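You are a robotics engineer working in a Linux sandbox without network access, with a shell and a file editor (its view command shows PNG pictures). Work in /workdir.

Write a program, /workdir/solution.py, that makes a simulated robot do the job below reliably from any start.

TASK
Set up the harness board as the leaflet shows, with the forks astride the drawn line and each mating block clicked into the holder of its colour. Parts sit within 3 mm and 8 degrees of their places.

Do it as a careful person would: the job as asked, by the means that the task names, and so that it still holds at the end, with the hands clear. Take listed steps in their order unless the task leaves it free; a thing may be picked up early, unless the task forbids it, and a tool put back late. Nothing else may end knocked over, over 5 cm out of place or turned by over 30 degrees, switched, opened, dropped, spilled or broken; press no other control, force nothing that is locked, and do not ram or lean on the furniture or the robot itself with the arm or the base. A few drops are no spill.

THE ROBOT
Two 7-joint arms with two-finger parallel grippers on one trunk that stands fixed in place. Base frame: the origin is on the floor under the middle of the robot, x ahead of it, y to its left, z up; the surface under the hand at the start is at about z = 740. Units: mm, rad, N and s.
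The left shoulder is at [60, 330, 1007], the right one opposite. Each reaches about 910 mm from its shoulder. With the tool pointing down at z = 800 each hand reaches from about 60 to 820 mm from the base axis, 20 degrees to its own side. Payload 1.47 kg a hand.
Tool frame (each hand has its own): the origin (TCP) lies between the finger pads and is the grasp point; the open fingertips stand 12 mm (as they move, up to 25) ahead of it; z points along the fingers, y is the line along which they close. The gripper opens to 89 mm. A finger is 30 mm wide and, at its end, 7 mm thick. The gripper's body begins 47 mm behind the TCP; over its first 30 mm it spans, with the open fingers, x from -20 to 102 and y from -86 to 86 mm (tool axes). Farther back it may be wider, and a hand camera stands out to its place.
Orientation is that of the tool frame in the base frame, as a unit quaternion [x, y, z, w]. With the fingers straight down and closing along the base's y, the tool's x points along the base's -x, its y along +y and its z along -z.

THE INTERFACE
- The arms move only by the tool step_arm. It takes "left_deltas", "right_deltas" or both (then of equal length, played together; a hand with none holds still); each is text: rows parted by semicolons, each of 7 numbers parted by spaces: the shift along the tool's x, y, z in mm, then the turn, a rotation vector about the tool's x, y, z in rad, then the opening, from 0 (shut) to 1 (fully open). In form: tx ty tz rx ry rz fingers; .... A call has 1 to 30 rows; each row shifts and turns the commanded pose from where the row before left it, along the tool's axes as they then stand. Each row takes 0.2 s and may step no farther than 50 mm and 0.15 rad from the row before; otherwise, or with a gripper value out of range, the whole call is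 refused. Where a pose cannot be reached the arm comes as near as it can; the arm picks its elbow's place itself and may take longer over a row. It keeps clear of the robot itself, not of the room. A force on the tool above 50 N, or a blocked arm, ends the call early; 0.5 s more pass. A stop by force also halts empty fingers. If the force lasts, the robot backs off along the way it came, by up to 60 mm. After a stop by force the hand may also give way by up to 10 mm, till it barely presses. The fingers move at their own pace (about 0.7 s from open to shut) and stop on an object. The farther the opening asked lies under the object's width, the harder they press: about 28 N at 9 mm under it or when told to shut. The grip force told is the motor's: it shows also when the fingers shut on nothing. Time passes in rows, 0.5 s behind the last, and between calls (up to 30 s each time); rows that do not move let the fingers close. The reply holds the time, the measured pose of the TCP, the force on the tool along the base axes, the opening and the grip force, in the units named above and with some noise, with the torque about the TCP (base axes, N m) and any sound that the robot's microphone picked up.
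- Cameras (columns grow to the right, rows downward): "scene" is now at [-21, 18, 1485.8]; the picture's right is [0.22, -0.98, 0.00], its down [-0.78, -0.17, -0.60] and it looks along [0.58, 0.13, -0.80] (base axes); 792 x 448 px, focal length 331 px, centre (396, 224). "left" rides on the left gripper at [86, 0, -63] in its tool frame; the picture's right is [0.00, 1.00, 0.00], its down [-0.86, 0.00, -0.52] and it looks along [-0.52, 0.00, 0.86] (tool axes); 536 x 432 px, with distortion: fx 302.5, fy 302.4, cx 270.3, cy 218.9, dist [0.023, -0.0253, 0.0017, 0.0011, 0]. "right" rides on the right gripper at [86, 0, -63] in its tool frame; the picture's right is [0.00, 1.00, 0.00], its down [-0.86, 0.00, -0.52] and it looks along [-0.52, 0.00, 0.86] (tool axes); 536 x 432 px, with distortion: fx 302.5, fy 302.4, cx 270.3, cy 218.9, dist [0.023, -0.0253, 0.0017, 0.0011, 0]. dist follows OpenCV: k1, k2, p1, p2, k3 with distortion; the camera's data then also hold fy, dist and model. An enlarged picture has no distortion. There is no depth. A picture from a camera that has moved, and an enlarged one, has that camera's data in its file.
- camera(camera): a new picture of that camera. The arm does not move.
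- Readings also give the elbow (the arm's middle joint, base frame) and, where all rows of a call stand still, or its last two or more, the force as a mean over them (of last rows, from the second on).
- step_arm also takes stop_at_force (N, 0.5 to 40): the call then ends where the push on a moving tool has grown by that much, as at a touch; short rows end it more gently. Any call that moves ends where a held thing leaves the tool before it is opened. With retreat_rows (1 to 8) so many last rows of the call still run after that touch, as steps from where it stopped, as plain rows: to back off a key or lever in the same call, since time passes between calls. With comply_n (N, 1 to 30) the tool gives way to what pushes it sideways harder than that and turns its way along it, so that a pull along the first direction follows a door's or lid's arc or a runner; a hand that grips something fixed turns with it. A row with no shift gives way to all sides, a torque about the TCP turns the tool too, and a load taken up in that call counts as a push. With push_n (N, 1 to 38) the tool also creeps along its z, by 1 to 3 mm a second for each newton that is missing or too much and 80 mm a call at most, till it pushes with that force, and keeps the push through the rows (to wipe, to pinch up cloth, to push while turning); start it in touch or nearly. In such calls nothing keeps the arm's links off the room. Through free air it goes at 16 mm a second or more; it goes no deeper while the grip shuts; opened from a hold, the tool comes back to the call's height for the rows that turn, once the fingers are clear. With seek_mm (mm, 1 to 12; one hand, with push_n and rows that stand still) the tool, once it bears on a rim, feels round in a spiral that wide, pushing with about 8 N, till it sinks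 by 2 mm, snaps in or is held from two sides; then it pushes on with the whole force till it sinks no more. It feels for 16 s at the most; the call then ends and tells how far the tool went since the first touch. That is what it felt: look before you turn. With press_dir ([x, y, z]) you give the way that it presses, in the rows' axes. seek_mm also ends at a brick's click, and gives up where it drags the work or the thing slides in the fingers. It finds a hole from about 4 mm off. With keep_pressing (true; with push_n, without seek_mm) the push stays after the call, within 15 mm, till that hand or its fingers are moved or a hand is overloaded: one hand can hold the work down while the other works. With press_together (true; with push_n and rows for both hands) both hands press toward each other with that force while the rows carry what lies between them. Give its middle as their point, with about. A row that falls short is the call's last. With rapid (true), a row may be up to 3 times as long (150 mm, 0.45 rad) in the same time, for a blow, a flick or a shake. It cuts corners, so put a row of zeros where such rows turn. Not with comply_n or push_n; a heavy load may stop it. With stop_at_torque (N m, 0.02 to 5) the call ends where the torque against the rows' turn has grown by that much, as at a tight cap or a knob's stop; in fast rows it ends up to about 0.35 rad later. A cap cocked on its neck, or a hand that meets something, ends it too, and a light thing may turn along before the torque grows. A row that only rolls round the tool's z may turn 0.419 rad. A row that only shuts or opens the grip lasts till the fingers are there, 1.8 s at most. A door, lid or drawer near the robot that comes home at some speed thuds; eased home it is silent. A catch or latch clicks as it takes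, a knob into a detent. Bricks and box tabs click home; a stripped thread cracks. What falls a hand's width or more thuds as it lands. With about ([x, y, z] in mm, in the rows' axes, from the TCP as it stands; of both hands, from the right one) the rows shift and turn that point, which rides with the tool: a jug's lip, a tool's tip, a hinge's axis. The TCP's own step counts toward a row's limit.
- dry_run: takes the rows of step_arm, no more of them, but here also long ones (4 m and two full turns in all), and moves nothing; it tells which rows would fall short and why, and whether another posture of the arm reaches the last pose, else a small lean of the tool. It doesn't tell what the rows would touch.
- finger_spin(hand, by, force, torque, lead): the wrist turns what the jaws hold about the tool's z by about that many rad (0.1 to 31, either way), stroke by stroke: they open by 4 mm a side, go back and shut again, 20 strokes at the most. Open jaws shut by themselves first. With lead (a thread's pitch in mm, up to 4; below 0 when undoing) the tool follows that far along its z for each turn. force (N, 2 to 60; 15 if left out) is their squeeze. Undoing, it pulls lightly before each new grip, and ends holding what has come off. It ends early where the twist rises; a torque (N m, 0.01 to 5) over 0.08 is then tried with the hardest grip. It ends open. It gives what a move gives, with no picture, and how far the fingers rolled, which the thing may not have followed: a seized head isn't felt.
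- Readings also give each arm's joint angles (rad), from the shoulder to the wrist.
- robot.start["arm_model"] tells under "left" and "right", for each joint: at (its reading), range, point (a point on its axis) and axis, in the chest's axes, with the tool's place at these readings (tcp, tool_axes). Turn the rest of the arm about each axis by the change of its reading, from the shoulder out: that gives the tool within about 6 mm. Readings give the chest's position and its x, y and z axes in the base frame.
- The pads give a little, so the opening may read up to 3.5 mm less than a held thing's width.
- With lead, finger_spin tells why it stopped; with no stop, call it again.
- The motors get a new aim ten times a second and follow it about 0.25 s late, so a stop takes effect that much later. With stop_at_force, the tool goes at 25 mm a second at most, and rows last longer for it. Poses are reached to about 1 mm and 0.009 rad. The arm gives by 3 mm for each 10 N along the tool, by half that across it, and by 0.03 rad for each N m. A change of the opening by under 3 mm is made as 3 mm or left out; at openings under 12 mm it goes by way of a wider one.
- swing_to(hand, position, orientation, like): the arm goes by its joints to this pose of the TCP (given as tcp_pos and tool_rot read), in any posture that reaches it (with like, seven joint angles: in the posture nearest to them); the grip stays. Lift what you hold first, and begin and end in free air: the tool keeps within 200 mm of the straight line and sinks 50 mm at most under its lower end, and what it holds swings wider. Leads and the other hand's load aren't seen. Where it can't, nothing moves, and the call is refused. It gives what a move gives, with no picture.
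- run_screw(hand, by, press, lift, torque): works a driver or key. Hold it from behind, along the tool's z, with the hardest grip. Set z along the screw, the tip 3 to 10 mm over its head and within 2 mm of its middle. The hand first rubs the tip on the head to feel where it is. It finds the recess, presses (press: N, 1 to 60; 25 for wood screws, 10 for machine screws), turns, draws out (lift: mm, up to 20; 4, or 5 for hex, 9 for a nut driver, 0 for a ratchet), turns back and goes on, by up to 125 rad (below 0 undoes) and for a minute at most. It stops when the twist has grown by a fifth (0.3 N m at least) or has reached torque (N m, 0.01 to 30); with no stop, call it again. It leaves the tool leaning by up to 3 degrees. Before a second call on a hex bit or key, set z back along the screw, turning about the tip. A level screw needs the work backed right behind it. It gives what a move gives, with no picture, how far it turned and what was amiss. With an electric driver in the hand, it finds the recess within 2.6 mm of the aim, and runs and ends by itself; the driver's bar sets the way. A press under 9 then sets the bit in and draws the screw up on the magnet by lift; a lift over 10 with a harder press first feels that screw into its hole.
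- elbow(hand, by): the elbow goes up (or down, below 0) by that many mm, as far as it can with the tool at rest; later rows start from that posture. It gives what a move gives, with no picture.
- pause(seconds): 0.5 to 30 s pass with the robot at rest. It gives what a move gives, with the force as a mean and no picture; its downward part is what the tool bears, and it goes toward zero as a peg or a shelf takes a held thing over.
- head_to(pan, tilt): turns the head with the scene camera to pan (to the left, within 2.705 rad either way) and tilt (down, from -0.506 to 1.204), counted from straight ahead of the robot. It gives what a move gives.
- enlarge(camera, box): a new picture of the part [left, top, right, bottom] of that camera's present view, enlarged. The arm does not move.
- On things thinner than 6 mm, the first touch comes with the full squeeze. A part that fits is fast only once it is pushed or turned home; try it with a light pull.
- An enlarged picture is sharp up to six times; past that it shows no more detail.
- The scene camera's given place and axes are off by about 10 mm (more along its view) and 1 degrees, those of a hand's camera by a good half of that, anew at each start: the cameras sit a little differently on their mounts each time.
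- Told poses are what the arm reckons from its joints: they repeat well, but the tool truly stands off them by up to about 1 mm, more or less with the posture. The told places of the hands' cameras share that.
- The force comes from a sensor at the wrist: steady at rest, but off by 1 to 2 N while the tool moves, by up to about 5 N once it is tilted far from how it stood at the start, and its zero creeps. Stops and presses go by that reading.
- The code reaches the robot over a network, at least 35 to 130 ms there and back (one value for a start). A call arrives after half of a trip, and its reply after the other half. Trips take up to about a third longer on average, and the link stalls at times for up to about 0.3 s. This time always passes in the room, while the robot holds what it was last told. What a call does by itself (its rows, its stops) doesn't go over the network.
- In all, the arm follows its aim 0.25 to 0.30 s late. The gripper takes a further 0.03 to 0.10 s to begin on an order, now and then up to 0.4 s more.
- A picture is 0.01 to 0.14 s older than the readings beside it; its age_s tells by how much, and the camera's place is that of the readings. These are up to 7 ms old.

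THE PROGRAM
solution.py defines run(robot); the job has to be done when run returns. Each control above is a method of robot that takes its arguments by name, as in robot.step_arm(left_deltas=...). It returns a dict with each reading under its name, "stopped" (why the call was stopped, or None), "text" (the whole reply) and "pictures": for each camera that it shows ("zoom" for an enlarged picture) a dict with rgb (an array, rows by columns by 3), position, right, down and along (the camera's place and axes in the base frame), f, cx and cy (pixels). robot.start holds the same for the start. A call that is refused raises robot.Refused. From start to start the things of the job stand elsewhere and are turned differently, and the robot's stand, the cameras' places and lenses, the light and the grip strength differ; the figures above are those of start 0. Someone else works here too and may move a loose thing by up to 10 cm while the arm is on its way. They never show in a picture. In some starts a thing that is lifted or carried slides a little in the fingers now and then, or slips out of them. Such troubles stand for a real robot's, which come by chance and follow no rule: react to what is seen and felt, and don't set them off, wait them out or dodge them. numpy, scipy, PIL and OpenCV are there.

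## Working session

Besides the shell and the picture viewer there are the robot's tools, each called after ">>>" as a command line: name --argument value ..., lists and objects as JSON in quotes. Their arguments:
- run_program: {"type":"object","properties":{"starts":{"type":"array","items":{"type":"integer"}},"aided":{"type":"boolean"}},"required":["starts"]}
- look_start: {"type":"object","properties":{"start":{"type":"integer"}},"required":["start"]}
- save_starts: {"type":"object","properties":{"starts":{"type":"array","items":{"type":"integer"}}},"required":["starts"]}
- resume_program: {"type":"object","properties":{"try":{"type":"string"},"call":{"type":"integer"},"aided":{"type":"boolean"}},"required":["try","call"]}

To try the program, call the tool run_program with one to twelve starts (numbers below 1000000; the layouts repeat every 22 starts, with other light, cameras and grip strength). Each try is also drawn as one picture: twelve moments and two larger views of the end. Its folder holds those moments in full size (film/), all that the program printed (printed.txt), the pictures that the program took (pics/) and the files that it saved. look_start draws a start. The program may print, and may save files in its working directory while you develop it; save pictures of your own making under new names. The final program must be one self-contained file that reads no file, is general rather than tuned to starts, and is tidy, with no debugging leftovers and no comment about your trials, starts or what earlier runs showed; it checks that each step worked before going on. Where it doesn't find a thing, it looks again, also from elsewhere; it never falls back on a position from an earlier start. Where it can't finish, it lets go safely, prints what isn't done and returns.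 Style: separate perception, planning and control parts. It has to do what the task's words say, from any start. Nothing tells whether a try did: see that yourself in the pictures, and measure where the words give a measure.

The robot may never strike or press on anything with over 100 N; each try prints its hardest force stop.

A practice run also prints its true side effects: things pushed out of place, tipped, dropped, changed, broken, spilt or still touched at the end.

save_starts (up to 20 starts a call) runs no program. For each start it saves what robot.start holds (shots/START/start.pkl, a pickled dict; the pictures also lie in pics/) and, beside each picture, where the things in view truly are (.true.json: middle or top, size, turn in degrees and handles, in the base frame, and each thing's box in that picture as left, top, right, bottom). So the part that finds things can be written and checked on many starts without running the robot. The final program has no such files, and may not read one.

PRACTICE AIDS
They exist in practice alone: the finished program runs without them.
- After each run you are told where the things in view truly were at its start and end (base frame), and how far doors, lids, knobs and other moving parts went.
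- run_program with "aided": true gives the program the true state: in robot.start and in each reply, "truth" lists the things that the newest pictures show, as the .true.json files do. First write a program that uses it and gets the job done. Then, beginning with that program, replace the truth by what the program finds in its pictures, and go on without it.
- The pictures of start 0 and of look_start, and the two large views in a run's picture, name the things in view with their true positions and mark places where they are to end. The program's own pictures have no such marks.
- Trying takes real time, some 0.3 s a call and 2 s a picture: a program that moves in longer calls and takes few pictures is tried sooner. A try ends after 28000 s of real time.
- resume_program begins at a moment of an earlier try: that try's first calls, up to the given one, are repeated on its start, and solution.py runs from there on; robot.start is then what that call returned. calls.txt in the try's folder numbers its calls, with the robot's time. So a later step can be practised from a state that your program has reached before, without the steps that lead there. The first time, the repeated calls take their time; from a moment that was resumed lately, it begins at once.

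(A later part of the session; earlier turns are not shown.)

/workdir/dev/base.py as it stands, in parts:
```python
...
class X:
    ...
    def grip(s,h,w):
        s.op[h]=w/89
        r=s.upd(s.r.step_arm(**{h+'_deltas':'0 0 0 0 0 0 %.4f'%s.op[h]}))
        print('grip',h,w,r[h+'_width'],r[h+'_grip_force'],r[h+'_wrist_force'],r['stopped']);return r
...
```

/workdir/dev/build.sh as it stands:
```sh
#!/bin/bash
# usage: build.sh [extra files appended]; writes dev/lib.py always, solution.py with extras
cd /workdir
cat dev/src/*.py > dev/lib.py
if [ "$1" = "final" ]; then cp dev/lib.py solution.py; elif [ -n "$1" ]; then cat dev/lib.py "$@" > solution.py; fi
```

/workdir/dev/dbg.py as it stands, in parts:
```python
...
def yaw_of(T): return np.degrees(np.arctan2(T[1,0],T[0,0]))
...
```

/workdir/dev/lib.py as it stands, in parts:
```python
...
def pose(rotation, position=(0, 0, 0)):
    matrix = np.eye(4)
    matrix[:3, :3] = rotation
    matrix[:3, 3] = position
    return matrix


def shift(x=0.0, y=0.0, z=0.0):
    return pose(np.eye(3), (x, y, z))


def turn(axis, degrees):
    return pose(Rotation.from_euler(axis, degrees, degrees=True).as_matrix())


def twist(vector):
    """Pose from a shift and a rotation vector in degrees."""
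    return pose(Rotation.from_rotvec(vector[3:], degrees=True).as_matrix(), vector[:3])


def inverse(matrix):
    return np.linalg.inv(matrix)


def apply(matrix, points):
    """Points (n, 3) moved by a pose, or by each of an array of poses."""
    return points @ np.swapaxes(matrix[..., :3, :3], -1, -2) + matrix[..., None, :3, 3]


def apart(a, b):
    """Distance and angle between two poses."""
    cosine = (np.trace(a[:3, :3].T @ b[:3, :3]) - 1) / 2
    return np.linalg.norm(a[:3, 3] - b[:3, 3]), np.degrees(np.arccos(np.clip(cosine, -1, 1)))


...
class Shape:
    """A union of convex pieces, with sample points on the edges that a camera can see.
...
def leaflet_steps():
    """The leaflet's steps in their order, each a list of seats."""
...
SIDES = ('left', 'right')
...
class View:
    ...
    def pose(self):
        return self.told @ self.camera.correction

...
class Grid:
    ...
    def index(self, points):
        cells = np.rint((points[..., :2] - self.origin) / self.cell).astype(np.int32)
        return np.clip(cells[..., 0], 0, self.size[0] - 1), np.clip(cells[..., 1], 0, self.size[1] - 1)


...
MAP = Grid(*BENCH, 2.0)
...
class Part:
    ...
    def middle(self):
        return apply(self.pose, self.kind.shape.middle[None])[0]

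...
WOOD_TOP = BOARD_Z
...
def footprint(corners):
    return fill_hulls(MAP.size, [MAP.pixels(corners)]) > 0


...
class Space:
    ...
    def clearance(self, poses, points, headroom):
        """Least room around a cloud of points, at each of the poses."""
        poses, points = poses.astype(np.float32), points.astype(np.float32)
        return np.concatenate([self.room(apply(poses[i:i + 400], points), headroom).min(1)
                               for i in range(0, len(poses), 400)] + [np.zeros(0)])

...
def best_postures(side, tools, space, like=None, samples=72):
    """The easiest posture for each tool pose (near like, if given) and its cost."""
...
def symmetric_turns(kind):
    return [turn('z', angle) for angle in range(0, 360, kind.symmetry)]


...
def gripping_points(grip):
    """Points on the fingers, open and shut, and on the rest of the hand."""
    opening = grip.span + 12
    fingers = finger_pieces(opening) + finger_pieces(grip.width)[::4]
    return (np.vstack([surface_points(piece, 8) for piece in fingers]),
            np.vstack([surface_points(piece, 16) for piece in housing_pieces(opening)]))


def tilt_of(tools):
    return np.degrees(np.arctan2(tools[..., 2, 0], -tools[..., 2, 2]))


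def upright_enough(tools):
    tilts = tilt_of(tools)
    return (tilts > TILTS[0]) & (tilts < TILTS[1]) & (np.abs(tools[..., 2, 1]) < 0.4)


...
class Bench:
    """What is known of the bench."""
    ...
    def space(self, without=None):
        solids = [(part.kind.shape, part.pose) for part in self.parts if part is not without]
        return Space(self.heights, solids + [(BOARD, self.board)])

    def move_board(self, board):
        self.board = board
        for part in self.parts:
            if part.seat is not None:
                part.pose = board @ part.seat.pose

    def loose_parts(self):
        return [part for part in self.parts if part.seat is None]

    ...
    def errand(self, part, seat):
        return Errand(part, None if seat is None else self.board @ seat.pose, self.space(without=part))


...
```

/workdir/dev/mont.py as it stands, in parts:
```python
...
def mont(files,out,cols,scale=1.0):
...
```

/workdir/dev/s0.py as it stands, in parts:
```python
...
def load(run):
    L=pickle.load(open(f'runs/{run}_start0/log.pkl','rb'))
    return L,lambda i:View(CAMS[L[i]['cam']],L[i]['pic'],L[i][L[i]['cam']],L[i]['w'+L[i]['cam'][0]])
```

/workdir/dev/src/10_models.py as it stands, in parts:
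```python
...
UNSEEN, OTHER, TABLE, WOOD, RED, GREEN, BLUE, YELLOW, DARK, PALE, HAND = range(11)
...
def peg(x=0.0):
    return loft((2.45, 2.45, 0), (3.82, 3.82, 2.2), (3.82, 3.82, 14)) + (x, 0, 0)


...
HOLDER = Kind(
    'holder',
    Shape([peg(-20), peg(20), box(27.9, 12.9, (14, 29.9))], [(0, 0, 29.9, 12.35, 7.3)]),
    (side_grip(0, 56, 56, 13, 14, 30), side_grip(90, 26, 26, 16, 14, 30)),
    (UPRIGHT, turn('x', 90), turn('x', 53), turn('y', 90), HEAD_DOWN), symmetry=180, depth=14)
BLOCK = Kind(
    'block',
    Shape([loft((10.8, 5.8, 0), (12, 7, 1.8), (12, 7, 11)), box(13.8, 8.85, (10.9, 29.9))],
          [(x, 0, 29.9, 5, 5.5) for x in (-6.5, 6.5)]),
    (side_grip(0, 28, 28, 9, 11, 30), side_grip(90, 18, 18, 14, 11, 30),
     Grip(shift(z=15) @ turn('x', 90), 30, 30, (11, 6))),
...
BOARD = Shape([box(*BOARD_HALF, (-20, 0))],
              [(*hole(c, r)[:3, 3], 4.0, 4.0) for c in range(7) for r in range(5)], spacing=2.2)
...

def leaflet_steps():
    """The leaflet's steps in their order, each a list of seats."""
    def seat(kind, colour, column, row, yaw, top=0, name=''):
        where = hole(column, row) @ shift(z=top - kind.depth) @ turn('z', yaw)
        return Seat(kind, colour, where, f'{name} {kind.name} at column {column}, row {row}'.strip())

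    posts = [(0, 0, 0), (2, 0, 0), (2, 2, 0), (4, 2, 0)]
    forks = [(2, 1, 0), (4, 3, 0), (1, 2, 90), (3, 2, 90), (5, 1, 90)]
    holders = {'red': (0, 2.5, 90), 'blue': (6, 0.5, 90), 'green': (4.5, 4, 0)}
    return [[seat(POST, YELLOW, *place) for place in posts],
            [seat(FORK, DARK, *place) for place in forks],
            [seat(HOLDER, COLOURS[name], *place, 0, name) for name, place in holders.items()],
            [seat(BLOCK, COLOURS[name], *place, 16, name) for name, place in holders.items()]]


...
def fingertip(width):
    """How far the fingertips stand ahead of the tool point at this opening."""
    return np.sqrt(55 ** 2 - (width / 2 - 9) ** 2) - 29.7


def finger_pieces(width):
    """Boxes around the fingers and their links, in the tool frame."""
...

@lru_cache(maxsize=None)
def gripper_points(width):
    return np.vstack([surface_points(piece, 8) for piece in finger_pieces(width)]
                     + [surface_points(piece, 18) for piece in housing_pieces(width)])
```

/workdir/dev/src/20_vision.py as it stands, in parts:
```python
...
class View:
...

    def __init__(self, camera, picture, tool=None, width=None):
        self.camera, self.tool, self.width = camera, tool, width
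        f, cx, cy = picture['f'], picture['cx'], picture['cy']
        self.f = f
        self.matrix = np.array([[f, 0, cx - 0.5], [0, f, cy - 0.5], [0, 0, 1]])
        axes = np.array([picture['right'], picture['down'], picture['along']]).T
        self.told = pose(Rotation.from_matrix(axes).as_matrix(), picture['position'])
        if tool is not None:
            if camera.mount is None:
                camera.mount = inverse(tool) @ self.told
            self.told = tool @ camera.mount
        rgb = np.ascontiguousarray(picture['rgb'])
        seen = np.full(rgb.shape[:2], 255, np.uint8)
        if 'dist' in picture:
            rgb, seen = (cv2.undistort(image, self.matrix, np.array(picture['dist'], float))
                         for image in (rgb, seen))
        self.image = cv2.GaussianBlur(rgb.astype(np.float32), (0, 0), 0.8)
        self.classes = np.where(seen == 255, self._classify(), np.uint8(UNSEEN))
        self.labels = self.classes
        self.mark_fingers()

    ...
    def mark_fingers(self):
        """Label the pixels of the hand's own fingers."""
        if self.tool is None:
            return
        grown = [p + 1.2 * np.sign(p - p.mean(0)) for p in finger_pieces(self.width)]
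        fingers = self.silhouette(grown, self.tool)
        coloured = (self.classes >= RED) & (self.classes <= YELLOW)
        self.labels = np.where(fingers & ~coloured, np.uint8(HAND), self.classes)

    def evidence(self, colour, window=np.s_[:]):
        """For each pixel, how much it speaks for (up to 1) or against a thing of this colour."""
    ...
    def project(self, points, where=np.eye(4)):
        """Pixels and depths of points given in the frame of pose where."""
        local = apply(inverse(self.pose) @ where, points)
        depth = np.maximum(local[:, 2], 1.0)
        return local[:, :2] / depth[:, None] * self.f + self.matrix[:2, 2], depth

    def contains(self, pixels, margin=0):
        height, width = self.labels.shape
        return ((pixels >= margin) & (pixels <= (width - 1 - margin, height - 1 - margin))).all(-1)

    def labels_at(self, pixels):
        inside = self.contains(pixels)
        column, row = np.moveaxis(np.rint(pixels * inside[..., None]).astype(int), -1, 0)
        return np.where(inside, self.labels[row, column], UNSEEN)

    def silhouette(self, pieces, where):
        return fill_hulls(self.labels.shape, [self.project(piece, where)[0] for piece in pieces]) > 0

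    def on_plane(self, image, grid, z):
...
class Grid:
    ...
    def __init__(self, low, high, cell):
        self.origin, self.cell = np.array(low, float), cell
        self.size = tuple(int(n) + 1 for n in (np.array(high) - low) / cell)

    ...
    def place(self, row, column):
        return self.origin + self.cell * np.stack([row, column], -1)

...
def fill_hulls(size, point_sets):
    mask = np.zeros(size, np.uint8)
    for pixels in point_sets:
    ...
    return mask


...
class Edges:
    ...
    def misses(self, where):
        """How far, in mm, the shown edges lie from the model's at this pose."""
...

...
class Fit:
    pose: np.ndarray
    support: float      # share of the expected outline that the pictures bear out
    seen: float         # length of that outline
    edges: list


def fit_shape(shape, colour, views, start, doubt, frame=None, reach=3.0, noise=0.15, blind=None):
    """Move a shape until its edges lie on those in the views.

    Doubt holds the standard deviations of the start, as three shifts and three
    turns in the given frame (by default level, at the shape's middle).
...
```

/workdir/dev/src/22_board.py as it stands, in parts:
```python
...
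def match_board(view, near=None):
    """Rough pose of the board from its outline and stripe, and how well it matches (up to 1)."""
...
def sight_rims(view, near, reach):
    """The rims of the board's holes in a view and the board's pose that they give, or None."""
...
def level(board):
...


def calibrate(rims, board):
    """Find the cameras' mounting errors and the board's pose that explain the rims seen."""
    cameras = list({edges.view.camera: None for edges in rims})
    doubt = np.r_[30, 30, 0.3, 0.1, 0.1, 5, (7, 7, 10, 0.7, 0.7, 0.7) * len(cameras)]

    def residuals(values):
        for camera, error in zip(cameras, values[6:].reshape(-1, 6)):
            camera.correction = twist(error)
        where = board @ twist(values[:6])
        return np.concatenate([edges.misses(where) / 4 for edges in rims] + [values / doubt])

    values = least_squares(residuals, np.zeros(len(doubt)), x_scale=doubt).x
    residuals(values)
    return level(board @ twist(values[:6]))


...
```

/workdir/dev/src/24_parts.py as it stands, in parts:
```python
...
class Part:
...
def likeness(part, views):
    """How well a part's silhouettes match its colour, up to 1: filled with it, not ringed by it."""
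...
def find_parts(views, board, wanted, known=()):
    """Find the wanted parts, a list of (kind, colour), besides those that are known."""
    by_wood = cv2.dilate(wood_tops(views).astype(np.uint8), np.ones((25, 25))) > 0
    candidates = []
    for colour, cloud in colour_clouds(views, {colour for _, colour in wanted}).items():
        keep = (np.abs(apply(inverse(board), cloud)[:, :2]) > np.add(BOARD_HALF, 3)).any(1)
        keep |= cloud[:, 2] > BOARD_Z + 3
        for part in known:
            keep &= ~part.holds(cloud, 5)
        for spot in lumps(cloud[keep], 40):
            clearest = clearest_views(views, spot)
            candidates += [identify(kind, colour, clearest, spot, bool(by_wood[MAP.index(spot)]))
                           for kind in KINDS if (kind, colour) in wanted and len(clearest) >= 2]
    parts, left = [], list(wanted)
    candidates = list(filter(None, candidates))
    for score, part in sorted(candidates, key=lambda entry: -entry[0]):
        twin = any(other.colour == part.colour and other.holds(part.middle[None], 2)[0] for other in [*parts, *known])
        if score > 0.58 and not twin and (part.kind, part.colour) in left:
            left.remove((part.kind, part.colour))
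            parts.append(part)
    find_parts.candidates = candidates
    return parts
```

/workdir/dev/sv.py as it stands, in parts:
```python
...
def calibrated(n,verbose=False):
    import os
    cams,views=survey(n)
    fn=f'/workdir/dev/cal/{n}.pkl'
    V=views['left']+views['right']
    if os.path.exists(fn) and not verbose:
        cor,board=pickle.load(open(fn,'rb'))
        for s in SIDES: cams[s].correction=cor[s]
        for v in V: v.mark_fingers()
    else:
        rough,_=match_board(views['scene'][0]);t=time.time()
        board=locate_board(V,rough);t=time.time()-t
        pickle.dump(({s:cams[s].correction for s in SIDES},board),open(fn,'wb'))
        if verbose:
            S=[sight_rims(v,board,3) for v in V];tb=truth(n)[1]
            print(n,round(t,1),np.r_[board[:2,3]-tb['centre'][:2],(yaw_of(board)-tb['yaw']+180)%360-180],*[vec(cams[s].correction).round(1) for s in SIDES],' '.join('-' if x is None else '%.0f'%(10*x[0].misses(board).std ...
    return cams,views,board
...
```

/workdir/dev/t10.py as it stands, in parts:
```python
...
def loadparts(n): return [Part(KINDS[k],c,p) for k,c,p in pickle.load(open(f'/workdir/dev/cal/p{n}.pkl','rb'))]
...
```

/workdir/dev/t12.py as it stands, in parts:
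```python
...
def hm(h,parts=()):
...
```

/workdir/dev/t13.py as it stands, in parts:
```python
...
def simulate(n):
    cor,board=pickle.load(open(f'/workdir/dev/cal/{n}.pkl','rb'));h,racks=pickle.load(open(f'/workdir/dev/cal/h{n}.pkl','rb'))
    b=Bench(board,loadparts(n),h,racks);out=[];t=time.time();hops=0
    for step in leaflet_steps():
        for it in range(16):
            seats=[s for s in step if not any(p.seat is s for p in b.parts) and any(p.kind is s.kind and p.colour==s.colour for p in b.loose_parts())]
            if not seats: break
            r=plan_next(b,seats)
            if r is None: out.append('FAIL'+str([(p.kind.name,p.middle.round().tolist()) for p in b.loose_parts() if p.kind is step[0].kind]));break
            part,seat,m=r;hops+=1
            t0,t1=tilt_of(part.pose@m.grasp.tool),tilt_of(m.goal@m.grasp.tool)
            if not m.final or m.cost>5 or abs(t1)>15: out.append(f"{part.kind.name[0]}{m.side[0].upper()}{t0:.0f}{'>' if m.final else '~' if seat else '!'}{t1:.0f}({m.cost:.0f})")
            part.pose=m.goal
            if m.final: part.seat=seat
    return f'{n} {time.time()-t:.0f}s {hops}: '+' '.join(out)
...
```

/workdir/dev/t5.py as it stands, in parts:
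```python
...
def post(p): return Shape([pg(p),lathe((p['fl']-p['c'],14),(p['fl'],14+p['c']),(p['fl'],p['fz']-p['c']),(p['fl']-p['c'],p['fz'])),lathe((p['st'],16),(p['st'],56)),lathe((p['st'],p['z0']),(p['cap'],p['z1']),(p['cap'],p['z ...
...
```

```bash
cd /workdir && cat dev/t10.py dev/t12.py dev/t9.py dev/mont.py; cat dev/e5.py | head -120
```

```text
from sv import *
def crops(V,c,parts=(),n=7,half=45,size=150):
    vs=[v for v in V if v.contains(v.project(np.array(c,float)+box(10,10,10))[0]).all()]
    vs=sorted(vs,key=lambda v:np.linalg.norm(v.eye-c)/v.f)[:n];a=[];b=[]
    for v in vs:
        u,d=v.project(np.array([c],float));k=size/2/(half*v.f/d[0]);M=np.array([[k,0,size/2-k*u[0,0]],[0,k,size/2-k*u[0,1]]])
        im=cv2.warpAffine(bgr(v),M,(size,size),flags=cv2.INTER_CUBIC);l=cv2.warpAffine(lab(v),M,(size,size),flags=cv2.INTER_NEAREST)
        for p in parts:
            m=fill_hulls((size,size),[v.project(q,p.pose)[0]@M[:,:2].T+M[:,2] for q in p.kind.shape.pieces])
            cv2.drawContours(l,cv2.findContours(m,cv2.RETR_LIST,cv2.CHAIN_APPROX_NONE)[0],-1,(255,255,255),1)
        a.append(im);b.append(l)
    z=[np.zeros((size,size,3),np.uint8)]*(n-len(a))
    return np.vstack([np.hstack(a+z),np.hstack(b+z)])
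def loadparts(n): return [Part(KINDS[k],c,p) for k,c,p in pickle.load(open(f'/workdir/dev/cal/p{n}.pkl','rb'))]
if __name__=='__main__':
    rows=[]
    for a in sys.argv[1:]:
        n,*c=map(int,a.split(','))
        cams,views,board=calibrated(n);rows.append(crops(views['left']+views['right'],c,loadparts(n)))
    cv2.imwrite('/workdir/dev/a.png',np.vstack(rows))
from t10 import *
def hm(h,parts=()):
    x=np.interp(h,[740,741,750,761,800,900,1100],[0,40,60,100,150,200,255]).astype('uint8');im=cv2.applyColorMap(x,cv2.COLORMAP_TURBO)
    for p in parts: cv2.polylines(im,[cv2.convexHull(np.rint(MAP.pixels(p.corners)).astype('int32'))],True,(255,255,255))
    return im[::-1,::-1].copy()
if __name__=='__main__':
    ims=[]
    for n in range(22,44):
        cams,views,board=calibrated(n);V=views['left']+views['right'];P=loadparts(n);S=views['scene']
        t=time.time();h,racks=map_heights(V,board,P,carve([S[0]]+S[2:]));print(n,round(time.time()-t,1),racks.sum(),end='; ');ims.append(hm(h,P))
        pickle.dump((h,racks),open(f'/workdir/dev/cal/h{n}.pkl','wb'))
    mont(ims[:20],'/workdir/dev/a.png',4,0.55)
from sv import *
wanted=[(s.kind,s.colour) for st in leaflet_steps() for s in st]
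def report(n):
    cams,views,board=calibrated(n);V=views['left']+views['right']
    t=time.time();parts=find_parts(V,board,wanted);t=time.time()-t
    T,_=truth(n);sc={id(p):s for s,p in find_parts.candidates};out=[];good=[];errs=[]
    for kind,col,c,yaw,tilt in T:
        m=[p for p in parts if p.kind is kind and p.colour==col and np.linalg.norm(p.middle-c)<15]
        if not m: out.append(f'MISS {kind.name} {c}');continue
        p=m[0];good.append(p);e=np.linalg.norm(p.middle-c);tl=np.degrees(np.arccos(np.clip(p.pose[2,2],-1,1)))
        dy=(yaw_of(p.pose)-yaw+90)%180-90 if kind is not POST and abs(p.pose[2,0])<0.5 else 0
        errs.append(e)
        if e>2.5 or abs(tl-tilt)>4 or abs(dy)>6 or sc[id(p)]<0.6: out.append(f'{kind.name}{col} {c} e{e:.1f} tilt {tl:.0f}/{tilt} dy {dy:.0f} s{sc[id(p)]:.2f}')
    false=[(s,p) for s,p in find_parts.candidates if all(np.linalg.norm(p.middle-g.middle)>18 for g in good)]
    f=max(false,key=lambda e:e[0]) if false else None
    pickle.dump([(KINDS.index(p.kind),p.colour,p.pose) for p in parts],open(f'/workdir/dev/cal/p{n}.pkl','wb'))
    return f"{n} {t:.0f}s n{len(find_parts.candidates)} min{min(sc[id(p)] for p in good):.2f} e{np.mean(errs):.1f} false "+(f'{f[0]:.2f} {f[1].kind.name} {f[1].middle.round()}' if f else '-')+' | '+'; '.join(out)
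if __name__=='__main__':
    from multiprocessing import Pool
    ns=[int(a) for a in sys.argv[1:]] or range(22,44)
    with Pool(2) as P:
        for r in P.imap(report,ns): print(r,flush=True)
import sys,cv2,numpy as np
def mont(files,out,cols,scale=1.0):
    ims=[cv2.imread(f) if isinstance(f,str) else f for f in files]
    ims=[cv2.resize(i,None,fx=scale,fy=scale,interpolation=cv2.INTER_AREA if scale<1 else cv2.INTER_CUBIC) for i in ims]
    h=max(i.shape[0] for i in ims); w=max(i.shape[1] for i in ims)
    rows=(len(ims)+cols-1)//cols
    m=np.zeros((rows*h,cols*w,3),np.uint8)
    for k,i in enumerate(ims):
        r,c=divmod(k,cols); m[r*h:r*h+i.shape[0],c*w:c*w+i.shape[1]]=i
        if isinstance(files[k],str): cv2.putText(m,files[k].split('/')[-1][:-4],(c*w+3,r*h+14),0,0.45,(0,255,255),1)
    cv2.imwrite(out,m)
if __name__=='__main__':
    mont(sys.argv[4:],sys.argv[1],int(sys.argv[2]),float(sys.argv[3]))
def tr(x,name):
    r=x.r.camera(camera='scene');t=[t for t in r['truth'] if t['name']==name]
    if t: t=t[0];print('   truth',name,t['centre'],t['yaw'],t['tilt']);return t
def extra(r): return [l for l in r['text'].split('\n') if not l.startswith(('left','right','chest','head','clock'))]
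def run(robot):
    x=X(robot);B=pose(rot('z',169.0),[523.5,70,760]);h='right'
    try:
        x.move('left',tool([250,450,1050]))
        x.move(h,tool([450,-150,950],-60))
        p=[458,-101];x.grip(h,72);x.move(h,tool(p+[900],-129));x.move(h,tool(p+[779],-129));x.grip(h,40);x.move(h,tool(p+[900],-129))
        H=(B@[60,80,0,1])[:3];x.move(h,tool([*H[:2],880],-101));x.move(h,tool([*H[:2],803],-101),say=True)
        r=x.move(h,tool([*H[:2],781],-101),step=2,stop_at_force=10,say=True);print(extra(r))
        x.grip(h,66);x.move(h,tool([*H[:2],900],-101));t=tr(x,'green holder')
        # block: plug points along yaw-90
        P=pose(rot('z',-32)@rot('x',90),[626,-303,749])@pose(None,[0,0,-15])
        if (P[:3,2]@[np.cos(np.radians(146)),np.sin(np.radians(146)),0])<0: print('other way')
        G=tool([626,-303,749],58,-25);G[:3,3]+=-13.5*G[:3,2]+6*P[:3,2]+[0,0,10.5]
        up=lambda T,d:pose(None,[0,0,d])@T
        x.grip(h,44);go(x,h,up(G,120));tr(x,'green mating block');x.move(h,G,say=True);x.grip(h,12);x.zoom_at(h,[626,-303,749],70,'held');x.move(h,up(G,150))
        Q=pose(rot('z',-90),[450,-380,740]);T=Q@inv(P)@G
        if T[0,2]<0: Q=pose(rot('z',90),[450,-380,740]);T=Q@inv(P)@G
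        go(x,h,up(T,150));x.move(h,up(T,4),say=True);x.pic('scene','stand');x.zoom_at(h,[450,-380,755],70,'stand')
        r=x.move(h,up(T,-4),step=1,stop_at_force=4,say=True);x.grip(h,44);x.move(h,up(T,150));t=tr(x,'green mating block')
        p=[t['centre'][0],t['centre'][1]-1]
        go(x,h,tool(p+[900],180));x.move(h,tool(p+[779],180),say=True);x.grip(h,12);x.move(h,tool(p+[900],180));x.move(h,tool([*H[:2],880],-101))
        x.move(h,tool([*H[:2],819],-101),say=True);x.zoom_at(h,[*H[:2],776],70,'over');x.move(h,pose(None,[0,1,0])@x.cmd[h])
        for k in range(30):
            r=x.upd(robot.step_arm(right_deltas='0 0 1.5 0 0 0 %f'%x.op[h]));x.cmd[h]=up(x.cmd[h],-1.5);print(k,r['right_tcp_pos'],r['right_wrist_force'],extra(r))
            if r['right_wrist_force'][2]>32: break
        x.zoom_at(h,[*H[:2],776],70,'in');x.grip(h,44);x.move(h,up(x.cmd[h],100));tr(x,'green mating block')
    finally: x.save()
```

View /workdir/start0/pics/000_scene.png

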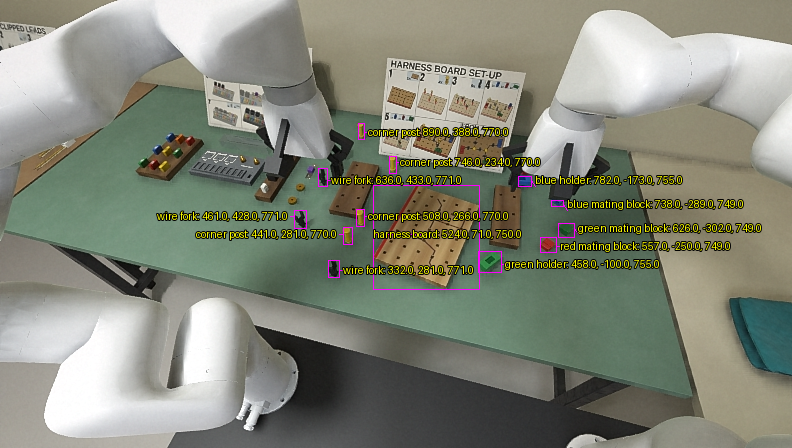

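```bash
cd /workdir && export OMP_NUM_THREADS=1 OPENBLAS_NUM_THREADS=1 && dev/build.sh && cat > dev/t14.py <<'E'
from t12 import *
cases=[(30,584,336),(31,734,6),(37,745,16),(40,749,351),(41,393,-428)]
ims=[]
for n,x,y in cases:
    cor,board=pickle.load(open(f'/workdir/dev/cal/{n}.pkl','rb'));h,racks=pickle.load(open(f'/workdir/dev/cal/h{n}.pkl','rb'))
    P=loadparts(n);p=min(P,key=lambda p:np.linalg.norm(p.middle[:2]-(x,y)))
    b=Bench(board,P,h,racks);sp=b.space(without=p)
    im=hm(sp.heights,[p]);r,c=MAP.index(np.array([x,y]));r=MAP.size[0]-1-r;c=MAP.size[1]-1-c
    im=cv2.resize(im[r-60:r+60,c-60:c+60],None,fx=2.5,fy=2.5,interpolation=cv2.INTER_NEAREST);ims.append(im)
    print(n,p.kind.name,p.middle,p.pose[:3,2],p.pose[:3,0])
mont(ims,'/workdir/dev/b.png',5,1.0)
E
python dev/t14.py && python dev/t10.py 30,584,336,750 31,734,6,750 37,745,16,750 40,749,351,750 41,393,-428,750
```

```text
30 fork [583.76 335.56 751.73] [0.04 0.97 0.24] [ 0.01  0.24 -0.97]
31 block [733.77   6.39 748.85] [ 0.99 -0.16  0.  ] [0.16 0.99 0.  ]
37 block [744.64  16.   748.92] [0.81 0.58 0.  ] [-0.58  0.81 -0.  ]
40 post [748.61 350.87 749.54] [ 0.74 -0.68  0.  ] [0.68 0.74 0.  ]
41 holder [ 393.26 -428.06  754.89] [ 0. -0.  1.] [0.51 0.86 0.  ]
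```

View /workdir/dev/b.png

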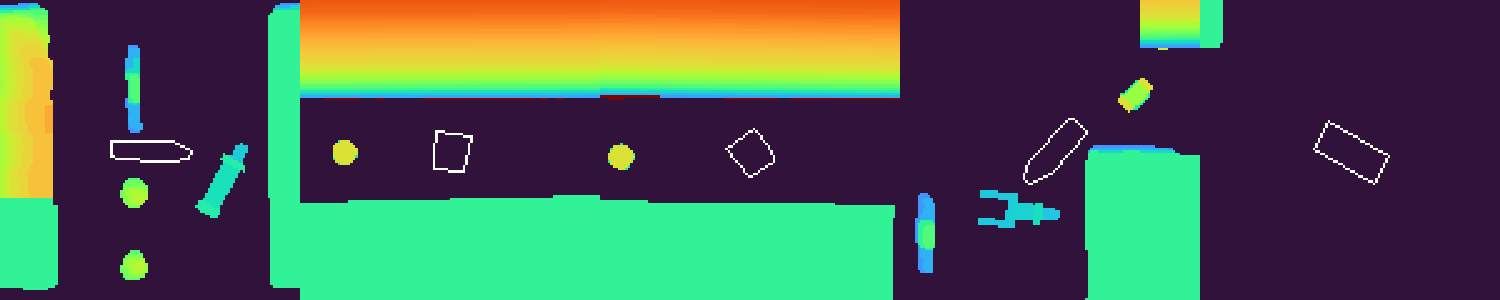

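View /workdir/dev/a.png

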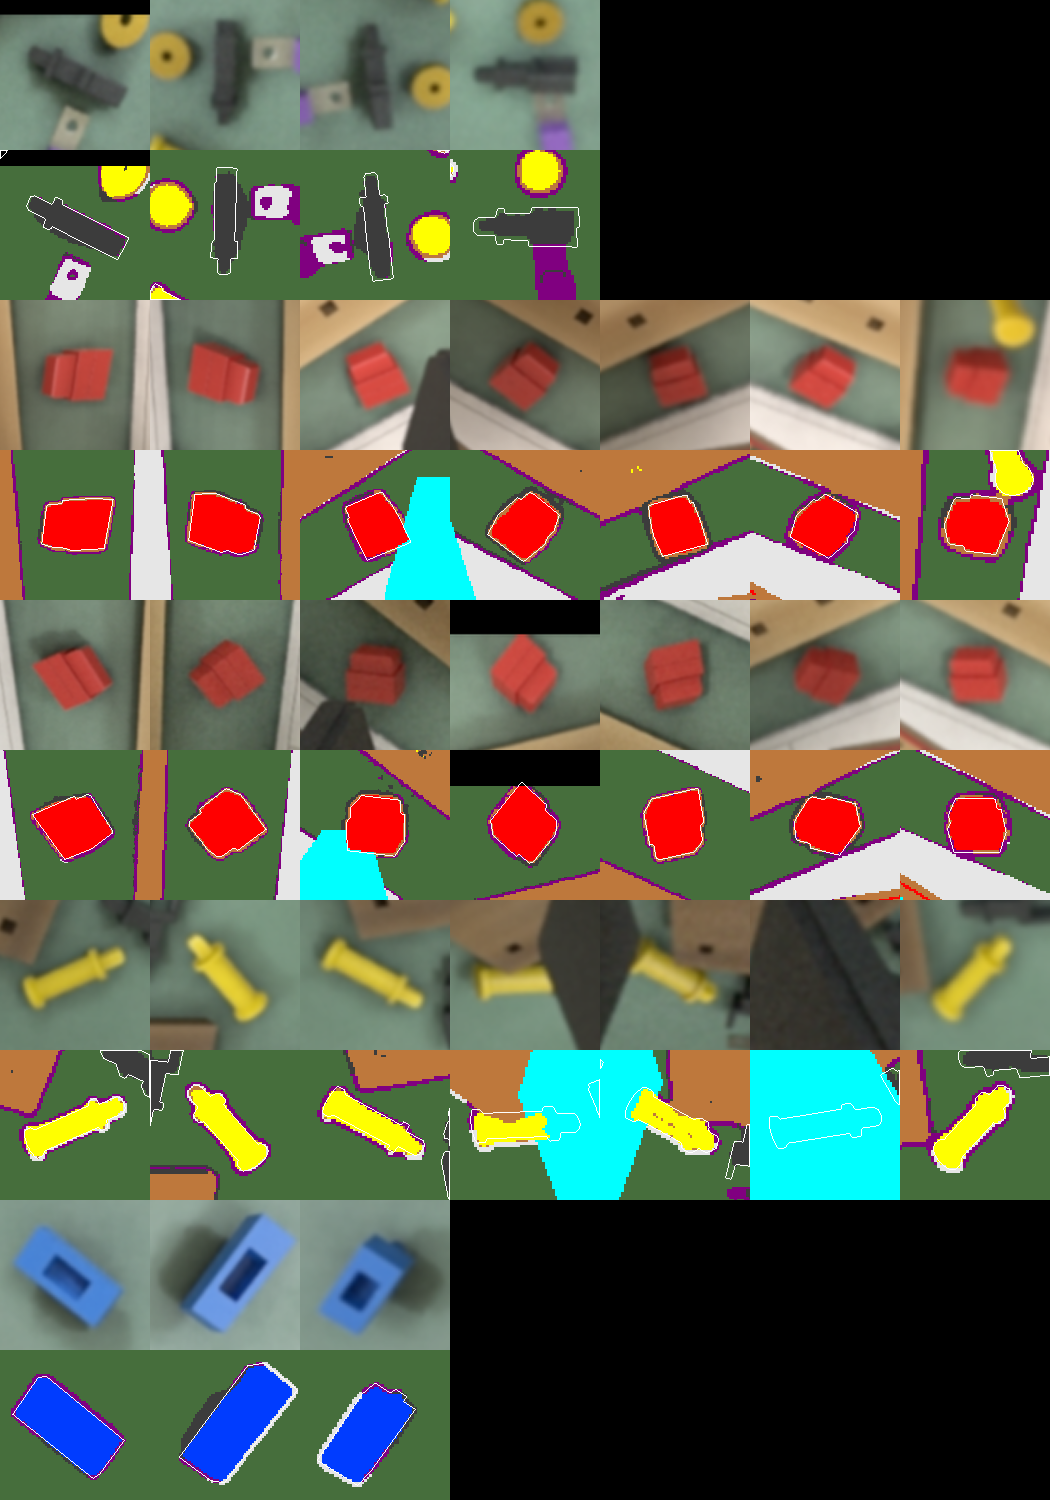

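```bash
cd /workdir && export OMP_NUM_THREADS=1 OPENBLAS_NUM_THREADS=1 && cat > dev/t15.py <<'E'
from t12 import *
def setup(n,x,y):
    cor,board=pickle.load(open(f'/workdir/dev/cal/{n}.pkl','rb'));h,racks=pickle.load(open(f'/workdir/dev/cal/h{n}.pkl','rb'))
    P=loadparts(n);p=min(P,key=lambda p:np.linalg.norm(p.middle[:2]-(x,y)))
    b=Bench(board,P,h,racks);seat=None
    for step in leaflet_steps():
        if step[0].kind is p.kind:
            seat=[s for s in step if s.colour==p.colour][0];break
        for s in step:
            q=[q for q in b.loose_parts() if q.kind is s.kind and q.colour==s.colour]
            if q: q[0].seat=s
    b.move_board(board)
    return b,p,seat
def why(side,grasps,where,space):
    out=[]
    for g in grasps:
        t=where@g.tool
        if not upright_enough(t): continue
        ik=best_postures(side,t[None],space)[1][0];f,h=gripping_points(g.grip)
        out.append((g.grip.width,round(tilt_of(t)),round(np.degrees(np.arctan2(-t[1,0],-t[0,0]))),round(ik,1),int(space.clearance(t[None],f,1.5)[0]),int(space.clearance(t[None],h,4)[0])))
    return out
if __name__=='__main__':
  for n,x,y in [(30,584,336),(31,734,6),(37,745,16),(40,749,351),(41,393,-428)]:
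    b,p,seat=setup(n,x,y);e=b.errand(p,seat);print(n,p.kind.name,'board',b.board[:2,3],yaw_of(b.board),'seat',(b.board@seat.pose)[:3,3])
    for s in SIDES:
        w=[o for o in why(s,e.grasps,p.pose,e.space) if np.isfinite(o[3])]
        print(' ',s,sorted(set(w),key=lambda o:-min(o[4],o[5]-2))[:8])
    if n==41:
      for s in SIDES:
        w=[o for tt in symmetric_turns(p.kind) for o in why(s,e.grasps,b.board@seat.pose@tt,e.space) if np.isfinite(o[3])]
        print('  seat',s,sorted(set(w),key=lambda o:-min(o[4],o[5]-2))[:8])
E
python dev/t15.py 2>&1 | sed 's/np.float64//g'
```

```text
30 fork board [586.97 -59.67] -89.98111075040143 seat [626.96 -19.66 746.  ]
  left [(12, 53, -92, (0.1), 0, 45), (12, -1, 88, (0.0), 0, 9), (12, 53, -92, (0.1), 0, 57), (12, 27, -92, (0.1), 0, 17), (12, 40, -92, (0.1), 0, 45), (12, 40, -92, (0.1), 0, 63), (12, -14, 88, (0.0), 0, 29), (12, 40, -92, (0.1), 0, 53)]
  right [(12, 65, -92, (2.6), 0, 0), (12, 65, -92, (2.0), 0, 0)]
31 block board [592.98   7.08] -88.59694735087177 seat [570.05 126.56 765.  ]
  left [(28, -26, -9, (0.0), 9, 0), (28, 39, 171, (0.2), 0, 0), (28, -26, -9, (0.0), 5, 0), (28, -26, -9, (0.0), 0, 0), (28, -39, -9, (0.2), 0, 0), (28, 39, 171, (0.1), 11, 0), (28, -39, -9, (0.1), 11, 0), (28, 26, 171, (0.0), 9, 0)]
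  right [(30, 64, -99, (0.4), 0, 0), (28, 39, 171, (0.2), 0, 0), (28, -13, -9, (1.6), 9, 0), (30, 64, -99, (0.3), 0, 0), (28, 64, 171, (0.5), 0, 0), (28, 26, 171, (0.0), 5, 0), (28, 13, 171, (1.6), 9, 0), (30, 51, -99, (0.2), 0, 0)]
37 block board [602.28  50.24] -90.75690842328841 seat [583.87 170.49 765.  ]
  left [(28, 26, -145, (0.7), 3, 1), (28, 64, -145, (0.6), 0, 0), (28, 51, -145, (0.4), 0, 0), (30, 51, 125, (0.4), 0, 0), (28, -39, 35, (0.4), 0, 0), (30, 26, 125, (0.0), 1, 0), (30, -26, -55, (0.0), 5, 0), (28, -26, 35, (0.7), 0, 0)]
  right [(28, 26, -145, (0.0), 3, 1), (28, 51, -145, (0.5), 0, 0), (28, 51, -145, (0.4), 5, 0), (28, -26, 35, (0.1), 3, 0), (28, 26, -145, (0.0), 1, 0), (28, 26, -145, (0.0), 0, 0), (28, -26, 35, (0.1), 1, 0), (28, -39, 35, (0.1), 5, 0)]
40 post board [643.65  43.33] -83.1951340063458 seat [708.87 171.96 746.  ]
  left [(20, 26, 137, (0.0), 0, 70), (20, -39, -43, (0.2), 0, 3), (20, 13, 137, (0.0), 0, 27), (20, -26, -43, (0.1), 0, 5), (20, 39, 137, (0.2), 0, 71), (20, 0, 137, (0.8), 0, 5), (20, -26, -43, (0.0), 0, 71), (20, 26, 137, (0.0), 0, 56)]
  right []
41 holder board [635.56 -65.57] -92.28422395674907 seat [ 690.73 -187.86  746.  ]
  left []
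  right [(26, 64, 60, (0.1), 126, 126), (26, 51, 60, (0.1), 118, 116), (26, 51, 60, (0.1), 111, 118), (26, 51, 60, (0.1), 107, 118), (26, 39, 60, (0.1), 111, 109), (56, 0, 150, (0.6), 121, 107), (26, 39, 60, (0.1), 109, 107), (26, -26, -120, (0.1), 103, 103)]
  seat left [(26, 39, 178, (1.0), 0, 29), (26, -39, -2, (1.0), 0, 21), (26, 39, 178, (0.9), 0, 1), (26, 39, 178, (1.0), 0, 1), (26, 51, 178, (0.5), 0, 0), (26, -39, -2, (0.9), 0, 0), (26, 51, 178, (0.6), 0, 0), (26, -39, -2, (1.0), 0, 0)]
  seat right [(26, 0, -2, (0.2), 1, 23), (56, 26, 88, (0.2), 0, 5), (56, 13, 88, (0.0), 0, 3), (26, -13, -2, (0.0), 0, 45), (56, 26, 88, (0.3), 0, 5), (56, 0, 88, (0.0), 0, 3), (56, 39, 88, (1.1), 0, 5), (26, 26, 178, (0.0), 0, 5)]
```

```bash
cd /workdir && python - <<'E'
import re
def sub(fn,a,b,cnt=1):
    s=open(fn).read(); assert a in s,(fn,a); open(fn,'w').write(s.replace(a,b,cnt))
v='dev/src/20_vision.py'
sub(v,'''    def __init__(self, camera, picture, tool=None, width=None):
        self.camera, self.tool, self.width = camera, tool, width
''','''    def __init__(self, camera, picture, tool=None, width=None, load=()):
        self.camera, self.tool, self.width, self.load = camera, tool, width, load
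''')
sub(v,'''        """Label the pixels of the hand's own fingers."""
        if self.tool is None:
            return
        grown = [p + 1.2 * np.sign(p - p.mean(0)) for p in finger_pieces(self.width)]
        fingers = self.silhouette(grown, self.tool)
        coloured = (self.classes >= RED) & (self.classes <= YELLOW)
        self.labels = np.where(fingers & ~coloured, np.uint8(HAND), self.classes)
''','''        """Label the pixels of the hand's own fingers and of its load."""
        if self.tool is None:
            return
        fingers = self.silhouette(finger_pieces(self.width), self.tool, 1.2)
        coloured = (self.classes >= RED) & (self.classes <= YELLOW)
        hand = (fingers & ~coloured) | self.silhouette(self.load, self.tool, 2.5)
        self.labels = np.where(hand, np.uint8(HAND), self.classes)
''')
sub(v,'''    def silhouette(self, pieces, where):
        return fill_hulls(self.labels.shape, [self.project(piece, where)[0] for piece in pieces]) > 0
''','''    def silhouette(self, pieces, where, margin=0.0):
        pieces = [piece + margin * np.sign(piece - piece.mean(0)) for piece in pieces]
        return fill_hulls(self.labels.shape, [self.project(piece, where)[0] for piece in pieces]) > 0
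''')
b='dev/src/22_board.py'
s=open(b).read()
i=s.index('def calibrate(')
s=s[:i]+'''def calibrate(rims, board, cameras):
    """Find the board's pose, and these cameras' mounting errors, that explain the rims seen."""
    doubt = np.r_[30, 30, 0.3, 0.1, 0.1, 5, (7, 7, 10, 0.7, 0.7, 0.7) * len(cameras)]

    def residuals(values):
        for camera, error in zip(cameras, values[6:].reshape(-1, 6)):
            camera.correction = twist(error)
        where = board @ twist(values[:6])
        return np.concatenate([edges.misses(where) / 4 for edges in rims] + [values / doubt])

    values = least_squares(residuals, np.zeros(len(doubt)), x_scale=doubt).x
    residuals(values)
    return level(board @ twist(values[:6]))


def locate_board(views, near, cameras=()):
    """The board's pose, or None if the views don't agree on it. The cameras named are calibrated on it."""
    sightings = []
    for view in views:
        rough, share = match_board(view, near)
        if share > 0.45 and (sighting := sight_rims(view, rough, 9)):
            sightings.append(sighting)
    if not sightings:
        return None
    board = calibrate([rims for rims, _ in sightings], level(sightings[0][1]), cameras)
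    sightings = filter(None, (sight_rims(view, board, 7) for view in views))
    agreed = [rims for rims, where in sightings if apart(where, board)[0] < 12]
    if not agreed or any(sum(rims.view.camera is camera for rims in agreed) < 3 for camera in cameras):
        return None
    board = calibrate(agreed, board, cameras)
    for view in views:
        view.mark_fingers()
    return board if max(np.abs(rims.misses(board)).mean() for rims in agreed) < 2.5 else None
'''
open(b,'w').write(s)
sub('dev/src/24_parts.py','    find_parts.candidates = candidates\n','')
sub('dev/src/10_models.py','''def leaflet_steps():
    """The leaflet's steps in their order, each a list of seats."""''','''@lru_cache(maxsize=None)
def leaflet_steps():
    """The leaflet's steps in their order, each a list of seats."""''')
sub('dev/sv.py','locate_board(V,rough)','locate_board(V,rough,[cams[s] for s in SIDES])')
E
cat > dev/src/28_closeup.py <<'E'


# ======================================================================
# Perception: close looks before a part is taken or put in
# ======================================================================

PEG = Shape([peg()], spacing=0.4)


def is_gone(part, view):
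    """Whether a view shows the bare ground where a part should be."""
    if np.linalg.norm(view.eye - part.middle) > 420 or not view.contains(view.project(part.corners)[0]).all():
        return False
    inside = view.silhouette(part.kind.shape.pieces, part.pose)
    ground = np.isin(view.labels[inside], (TABLE,) if part.seat is None else (TABLE, WOOD))
    return (ground & (view.evidence(part.colour, inside) < -0.5)).mean() > 0.7


def wood_is_gone(view, board, racks):
    """Whether a view shows the table where the board or a rack should be."""
    tops = ~grown(~(racks | footprint(apply(board, BOARD.corners))), 8)
    places = MAP.place(*np.nonzero(tops))
    pixels, depth = view.project(np.c_[places, np.full(len(places), WOOD_TOP)])
    return ((view.labels_at(pixels) == TABLE) & (depth > 40) & (depth < 350)).sum() * MAP.cell ** 2 > 700


def hidden_by(parts, view):
    """The pixels in which these parts stand."""
    hidden = np.zeros(view.labels.shape, bool)
    for part in parts:
        if view.project(part.corners)[1].min() > 20:
            hidden |= view.silhouette(part.kind.shape.pieces, part.pose, 1.5)
    return hidden


def with_peg_seen(post, view):
    """A round post's pose, spun about its axis as the square peg under it shows."""
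    blind = view.silhouette(post.kind.shape.pieces[1:], post.pose, 0.3)
    fits = [fit_shape(PEG, post.colour, [view], post.pose @ turn('z', spin), (0.3, 0.3, 0.5, 0.1, 0.1, 15),
                      post.pose, reach=1.2, noise=0.1, blind=blind) for spin in range(0, 90, 15)]
    best = inverse(post.pose) @ max(fits, key=lambda fit: fit.closeness(0.2)).pose
    return post.pose @ turn('z', (np.degrees(np.arctan2(best[1, 0], best[0, 0])) + 45) % 90 - 45)


def best_fit(part, view, starts, doubt, frame=None, reach=4.0):
    """The part's pose in a close view, from the likeliest of some starts; None if it isn't there."""
    scored = []
    for start in starts:
        fit = fit_shape(part.kind.shape, part.colour, [view], start, doubt, frame, reach)
        found = Part(part.kind, part.colour, fit.pose)
        scored.append(((likeness(found, [view]) + fit.support) / 2, found))
    score, found = max(scored, key=lambda entry: entry[0])
    if score < 0.5:
        return None
    return with_peg_seen(found, view) if part.kind.round else found.pose


def sight_resting(part, view):
    """The pose of a part that rests near where it is thought to be, or None."""
    about = shift(*part.middle)
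    yaws = range(0, 360, 90) if abs(part.pose[2, 2]) < 0.5 else [0]
    starts = [about @ turn('z', yaw) @ inverse(about) @ part.pose for yaw in yaws]
    return best_fit(part, view, starts, (4, 4, 1, 1.5, 1.5, 0.1 if part.kind.round and len(starts) == 1 else 10))


def sight_held(part, view):
    """The pose of a part in the fingers, where it may have slid or swung; or None."""
    pads = view.tool @ shift(z=fingertip(view.width) - 7)
    for swings, reach in (([0], 3.0), (range(-45, 46, 15), 7.0)):
        starts = [pads @ turn('y', swing) @ inverse(pads) @ part.pose for swing in swings]
        where = best_fit(part, view, starts, (2, 0.8, 2, 1, 6, 1), pads, reach)
        if where is not None:
            return where
    return None


def sight_seat(seat, board, view, parts):
    """The pose of a seat, from the holes around it or from its holder; or None."""
    where = board @ seat.pose
    mouth = where @ shift(z=seat.kind.depth)
    if seat.kind is BLOCK:
        shape, colour, start = HOLDER.shape, seat.colour, mouth @ shift(z=-30)
        parts = [part for part in parts if part.kind is not HOLDER]
    else:
        shape, colour, start = BOARD, WOOD, board
    fit = fit_shape(shape, colour, [view], start, (3, 3, 2, 0.3, 0.3, 1.5), mouth, blind=hidden_by(parts, view))
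    return fit.pose @ inverse(start) @ where if fit.support > 0.4 and fit.seen > 30 else None
E
python - <<'E'
def sub(fn,a,b,cnt=1):
    s=open(fn).read(); assert a in s,(fn,a); open(fn,'w').write(s.replace(a,b,cnt))
sub('/workdir/dev/src/20_vision.py','''    seen: float         # length of that outline
    edges: list
''','''    seen: float         # length of that outline
    edges: list

    def closeness(self, tolerance):
        """Like support, but with edges counting the less the farther off they lie."""
        borne = sum(e.lengths @ (e.outline * np.exp(-0.5 * (e.misses(self.pose) / tolerance) ** 2)) for e in self.edges)
        return borne / max(self.seen, 1e-6)
''')
E
```

```text
(no output)
```

```bash
cd /workdir && cp solution.py dev/old_e6_solution.py && grep -n "def map_heights" -B22 -A32 solution.py | head -90
```

```text
733-NO_SIGHT, FOREIGN, TO_WOOD, TO_TABLE = range(4)
734-
735-
736-def ray_ends(view, parts):
737-    """For each pixel, what its ray ends on. Prints on a leaflet don't pass for wood or table."""
738-    ends = np.where(np.isin(view.labels, (UNSEEN, HAND)), NO_SIGHT, FOREIGN).astype(np.uint8)
739-    table = (view.labels == TABLE).astype(np.uint8)
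740-    _, regions, stats, _ = cv2.connectedComponentsWithStats(cv2.morphologyEx(table, cv2.MORPH_OPEN, np.ones((2, 2))))
741-    table = ((stats[:, cv2.CC_STAT_AREA] > 120)[regions] & (regions > 0)).astype(np.uint8)
742-    wood = np.isin(view.labels, (WOOD, RED)).astype(np.uint8)
743-    count, regions = cv2.connectedComponents(cv2.morphologyEx(wood, cv2.MORPH_CLOSE, np.ones((5, 5))))
744-    ring = cv2.dilate(regions.astype(np.float32), np.ones((7, 7))).astype(int) * (regions == 0)
745-    on_table = np.bincount(ring.ravel(), table.ravel(), count) > 0.3 * np.bincount(ring.ravel(), minlength=count)
746-    ends[on_table[regions] & (regions > 0)] = TO_WOOD
747-    for part in parts:
748-        covered = view.silhouette(part.kind.shape.pieces, part.pose).astype(np.uint8)
749-        spread = 3 + 2 * int(3 * view.f / np.linalg.norm(view.eye - part.pose[:3, 3]))
750-        ends[cv2.dilate(covered, np.ones((spread, spread))) > 0] = NO_SIGHT
751-    ends[table > 0] = TO_TABLE
752-    return ends
753-
754-
755:def map_heights(views, parts=()):
756-    """An upper bound on the height of everything but the given parts, and where bare table is.
757-
758-    Space that a view sees through to the table or to a wooden top is empty.
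759-    """
760-    ends = [ray_ends(view, parts) for view in views]
761-    flat = np.array([view.on_plane(end, MAP, TABLE_Z) for view, end in zip(views, ends)])
762-    bare = (flat == TO_TABLE).any(0)
763-    outline = fill_hulls(MAP.size, [np.argwhere(cv2.erode(bare.astype(np.uint8), np.ones((15, 15))))[:, ::-1]])
764-    on_table = cv2.dilate(outline, np.ones((11, 11))) > 0
765-    under_parts = np.zeros(MAP.size, np.uint8)
766-    for part in parts:
767-        under_parts |= fill_hulls(MAP.size, [MAP.pixels(apply(part.pose, part.kind.shape.corners))])
768-    under_parts = cv2.dilate(under_parts, np.ones((9, 9))) > 0
769-    bare |= under_parts & ~(flat == TO_WOOD).any(0)
770-    heights = np.where(bare, TABLE_Z, CEILING).astype(np.float32)
771-    for z in np.r_[np.arange(TABLE_Z + 5, WOOD_TOP - 3, 5), np.arange(WOOD_TOP, 810, 6), np.arange(815, CEILING, 20)]:
772-        needed = TO_WOOD if z >= WOOD_TOP else TO_TABLE
773-        empty = np.any([view.on_plane(end, MAP, z) >= needed for view, end in zip(views, ends)], axis=0)
774-        heights[empty & (heights > z)] = z
775-    heights[under_parts] = np.minimum(heights[under_parts], WOOD_TOP)
776-    heights = cv2.morphologyEx(cv2.medianBlur(heights, 3), cv2.MORPH_CLOSE, np.ones((3, 3)))
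777-    far_edge = np.where(on_table.any(0), MAP.size[0] - on_table[::-1].argmax(0), MAP.size[0])
778-    before_wall = np.arange(MAP.size[0])[:, None] < far_edge - 10
779-    heights[~on_table & before_wall] = TABLE_Z + 10
780-    return heights, on_table
781-
782-
783-# ======================================================================
784-# Planning: free space, postures and routes
785-# ======================================================================
786-
787-class Space:
```

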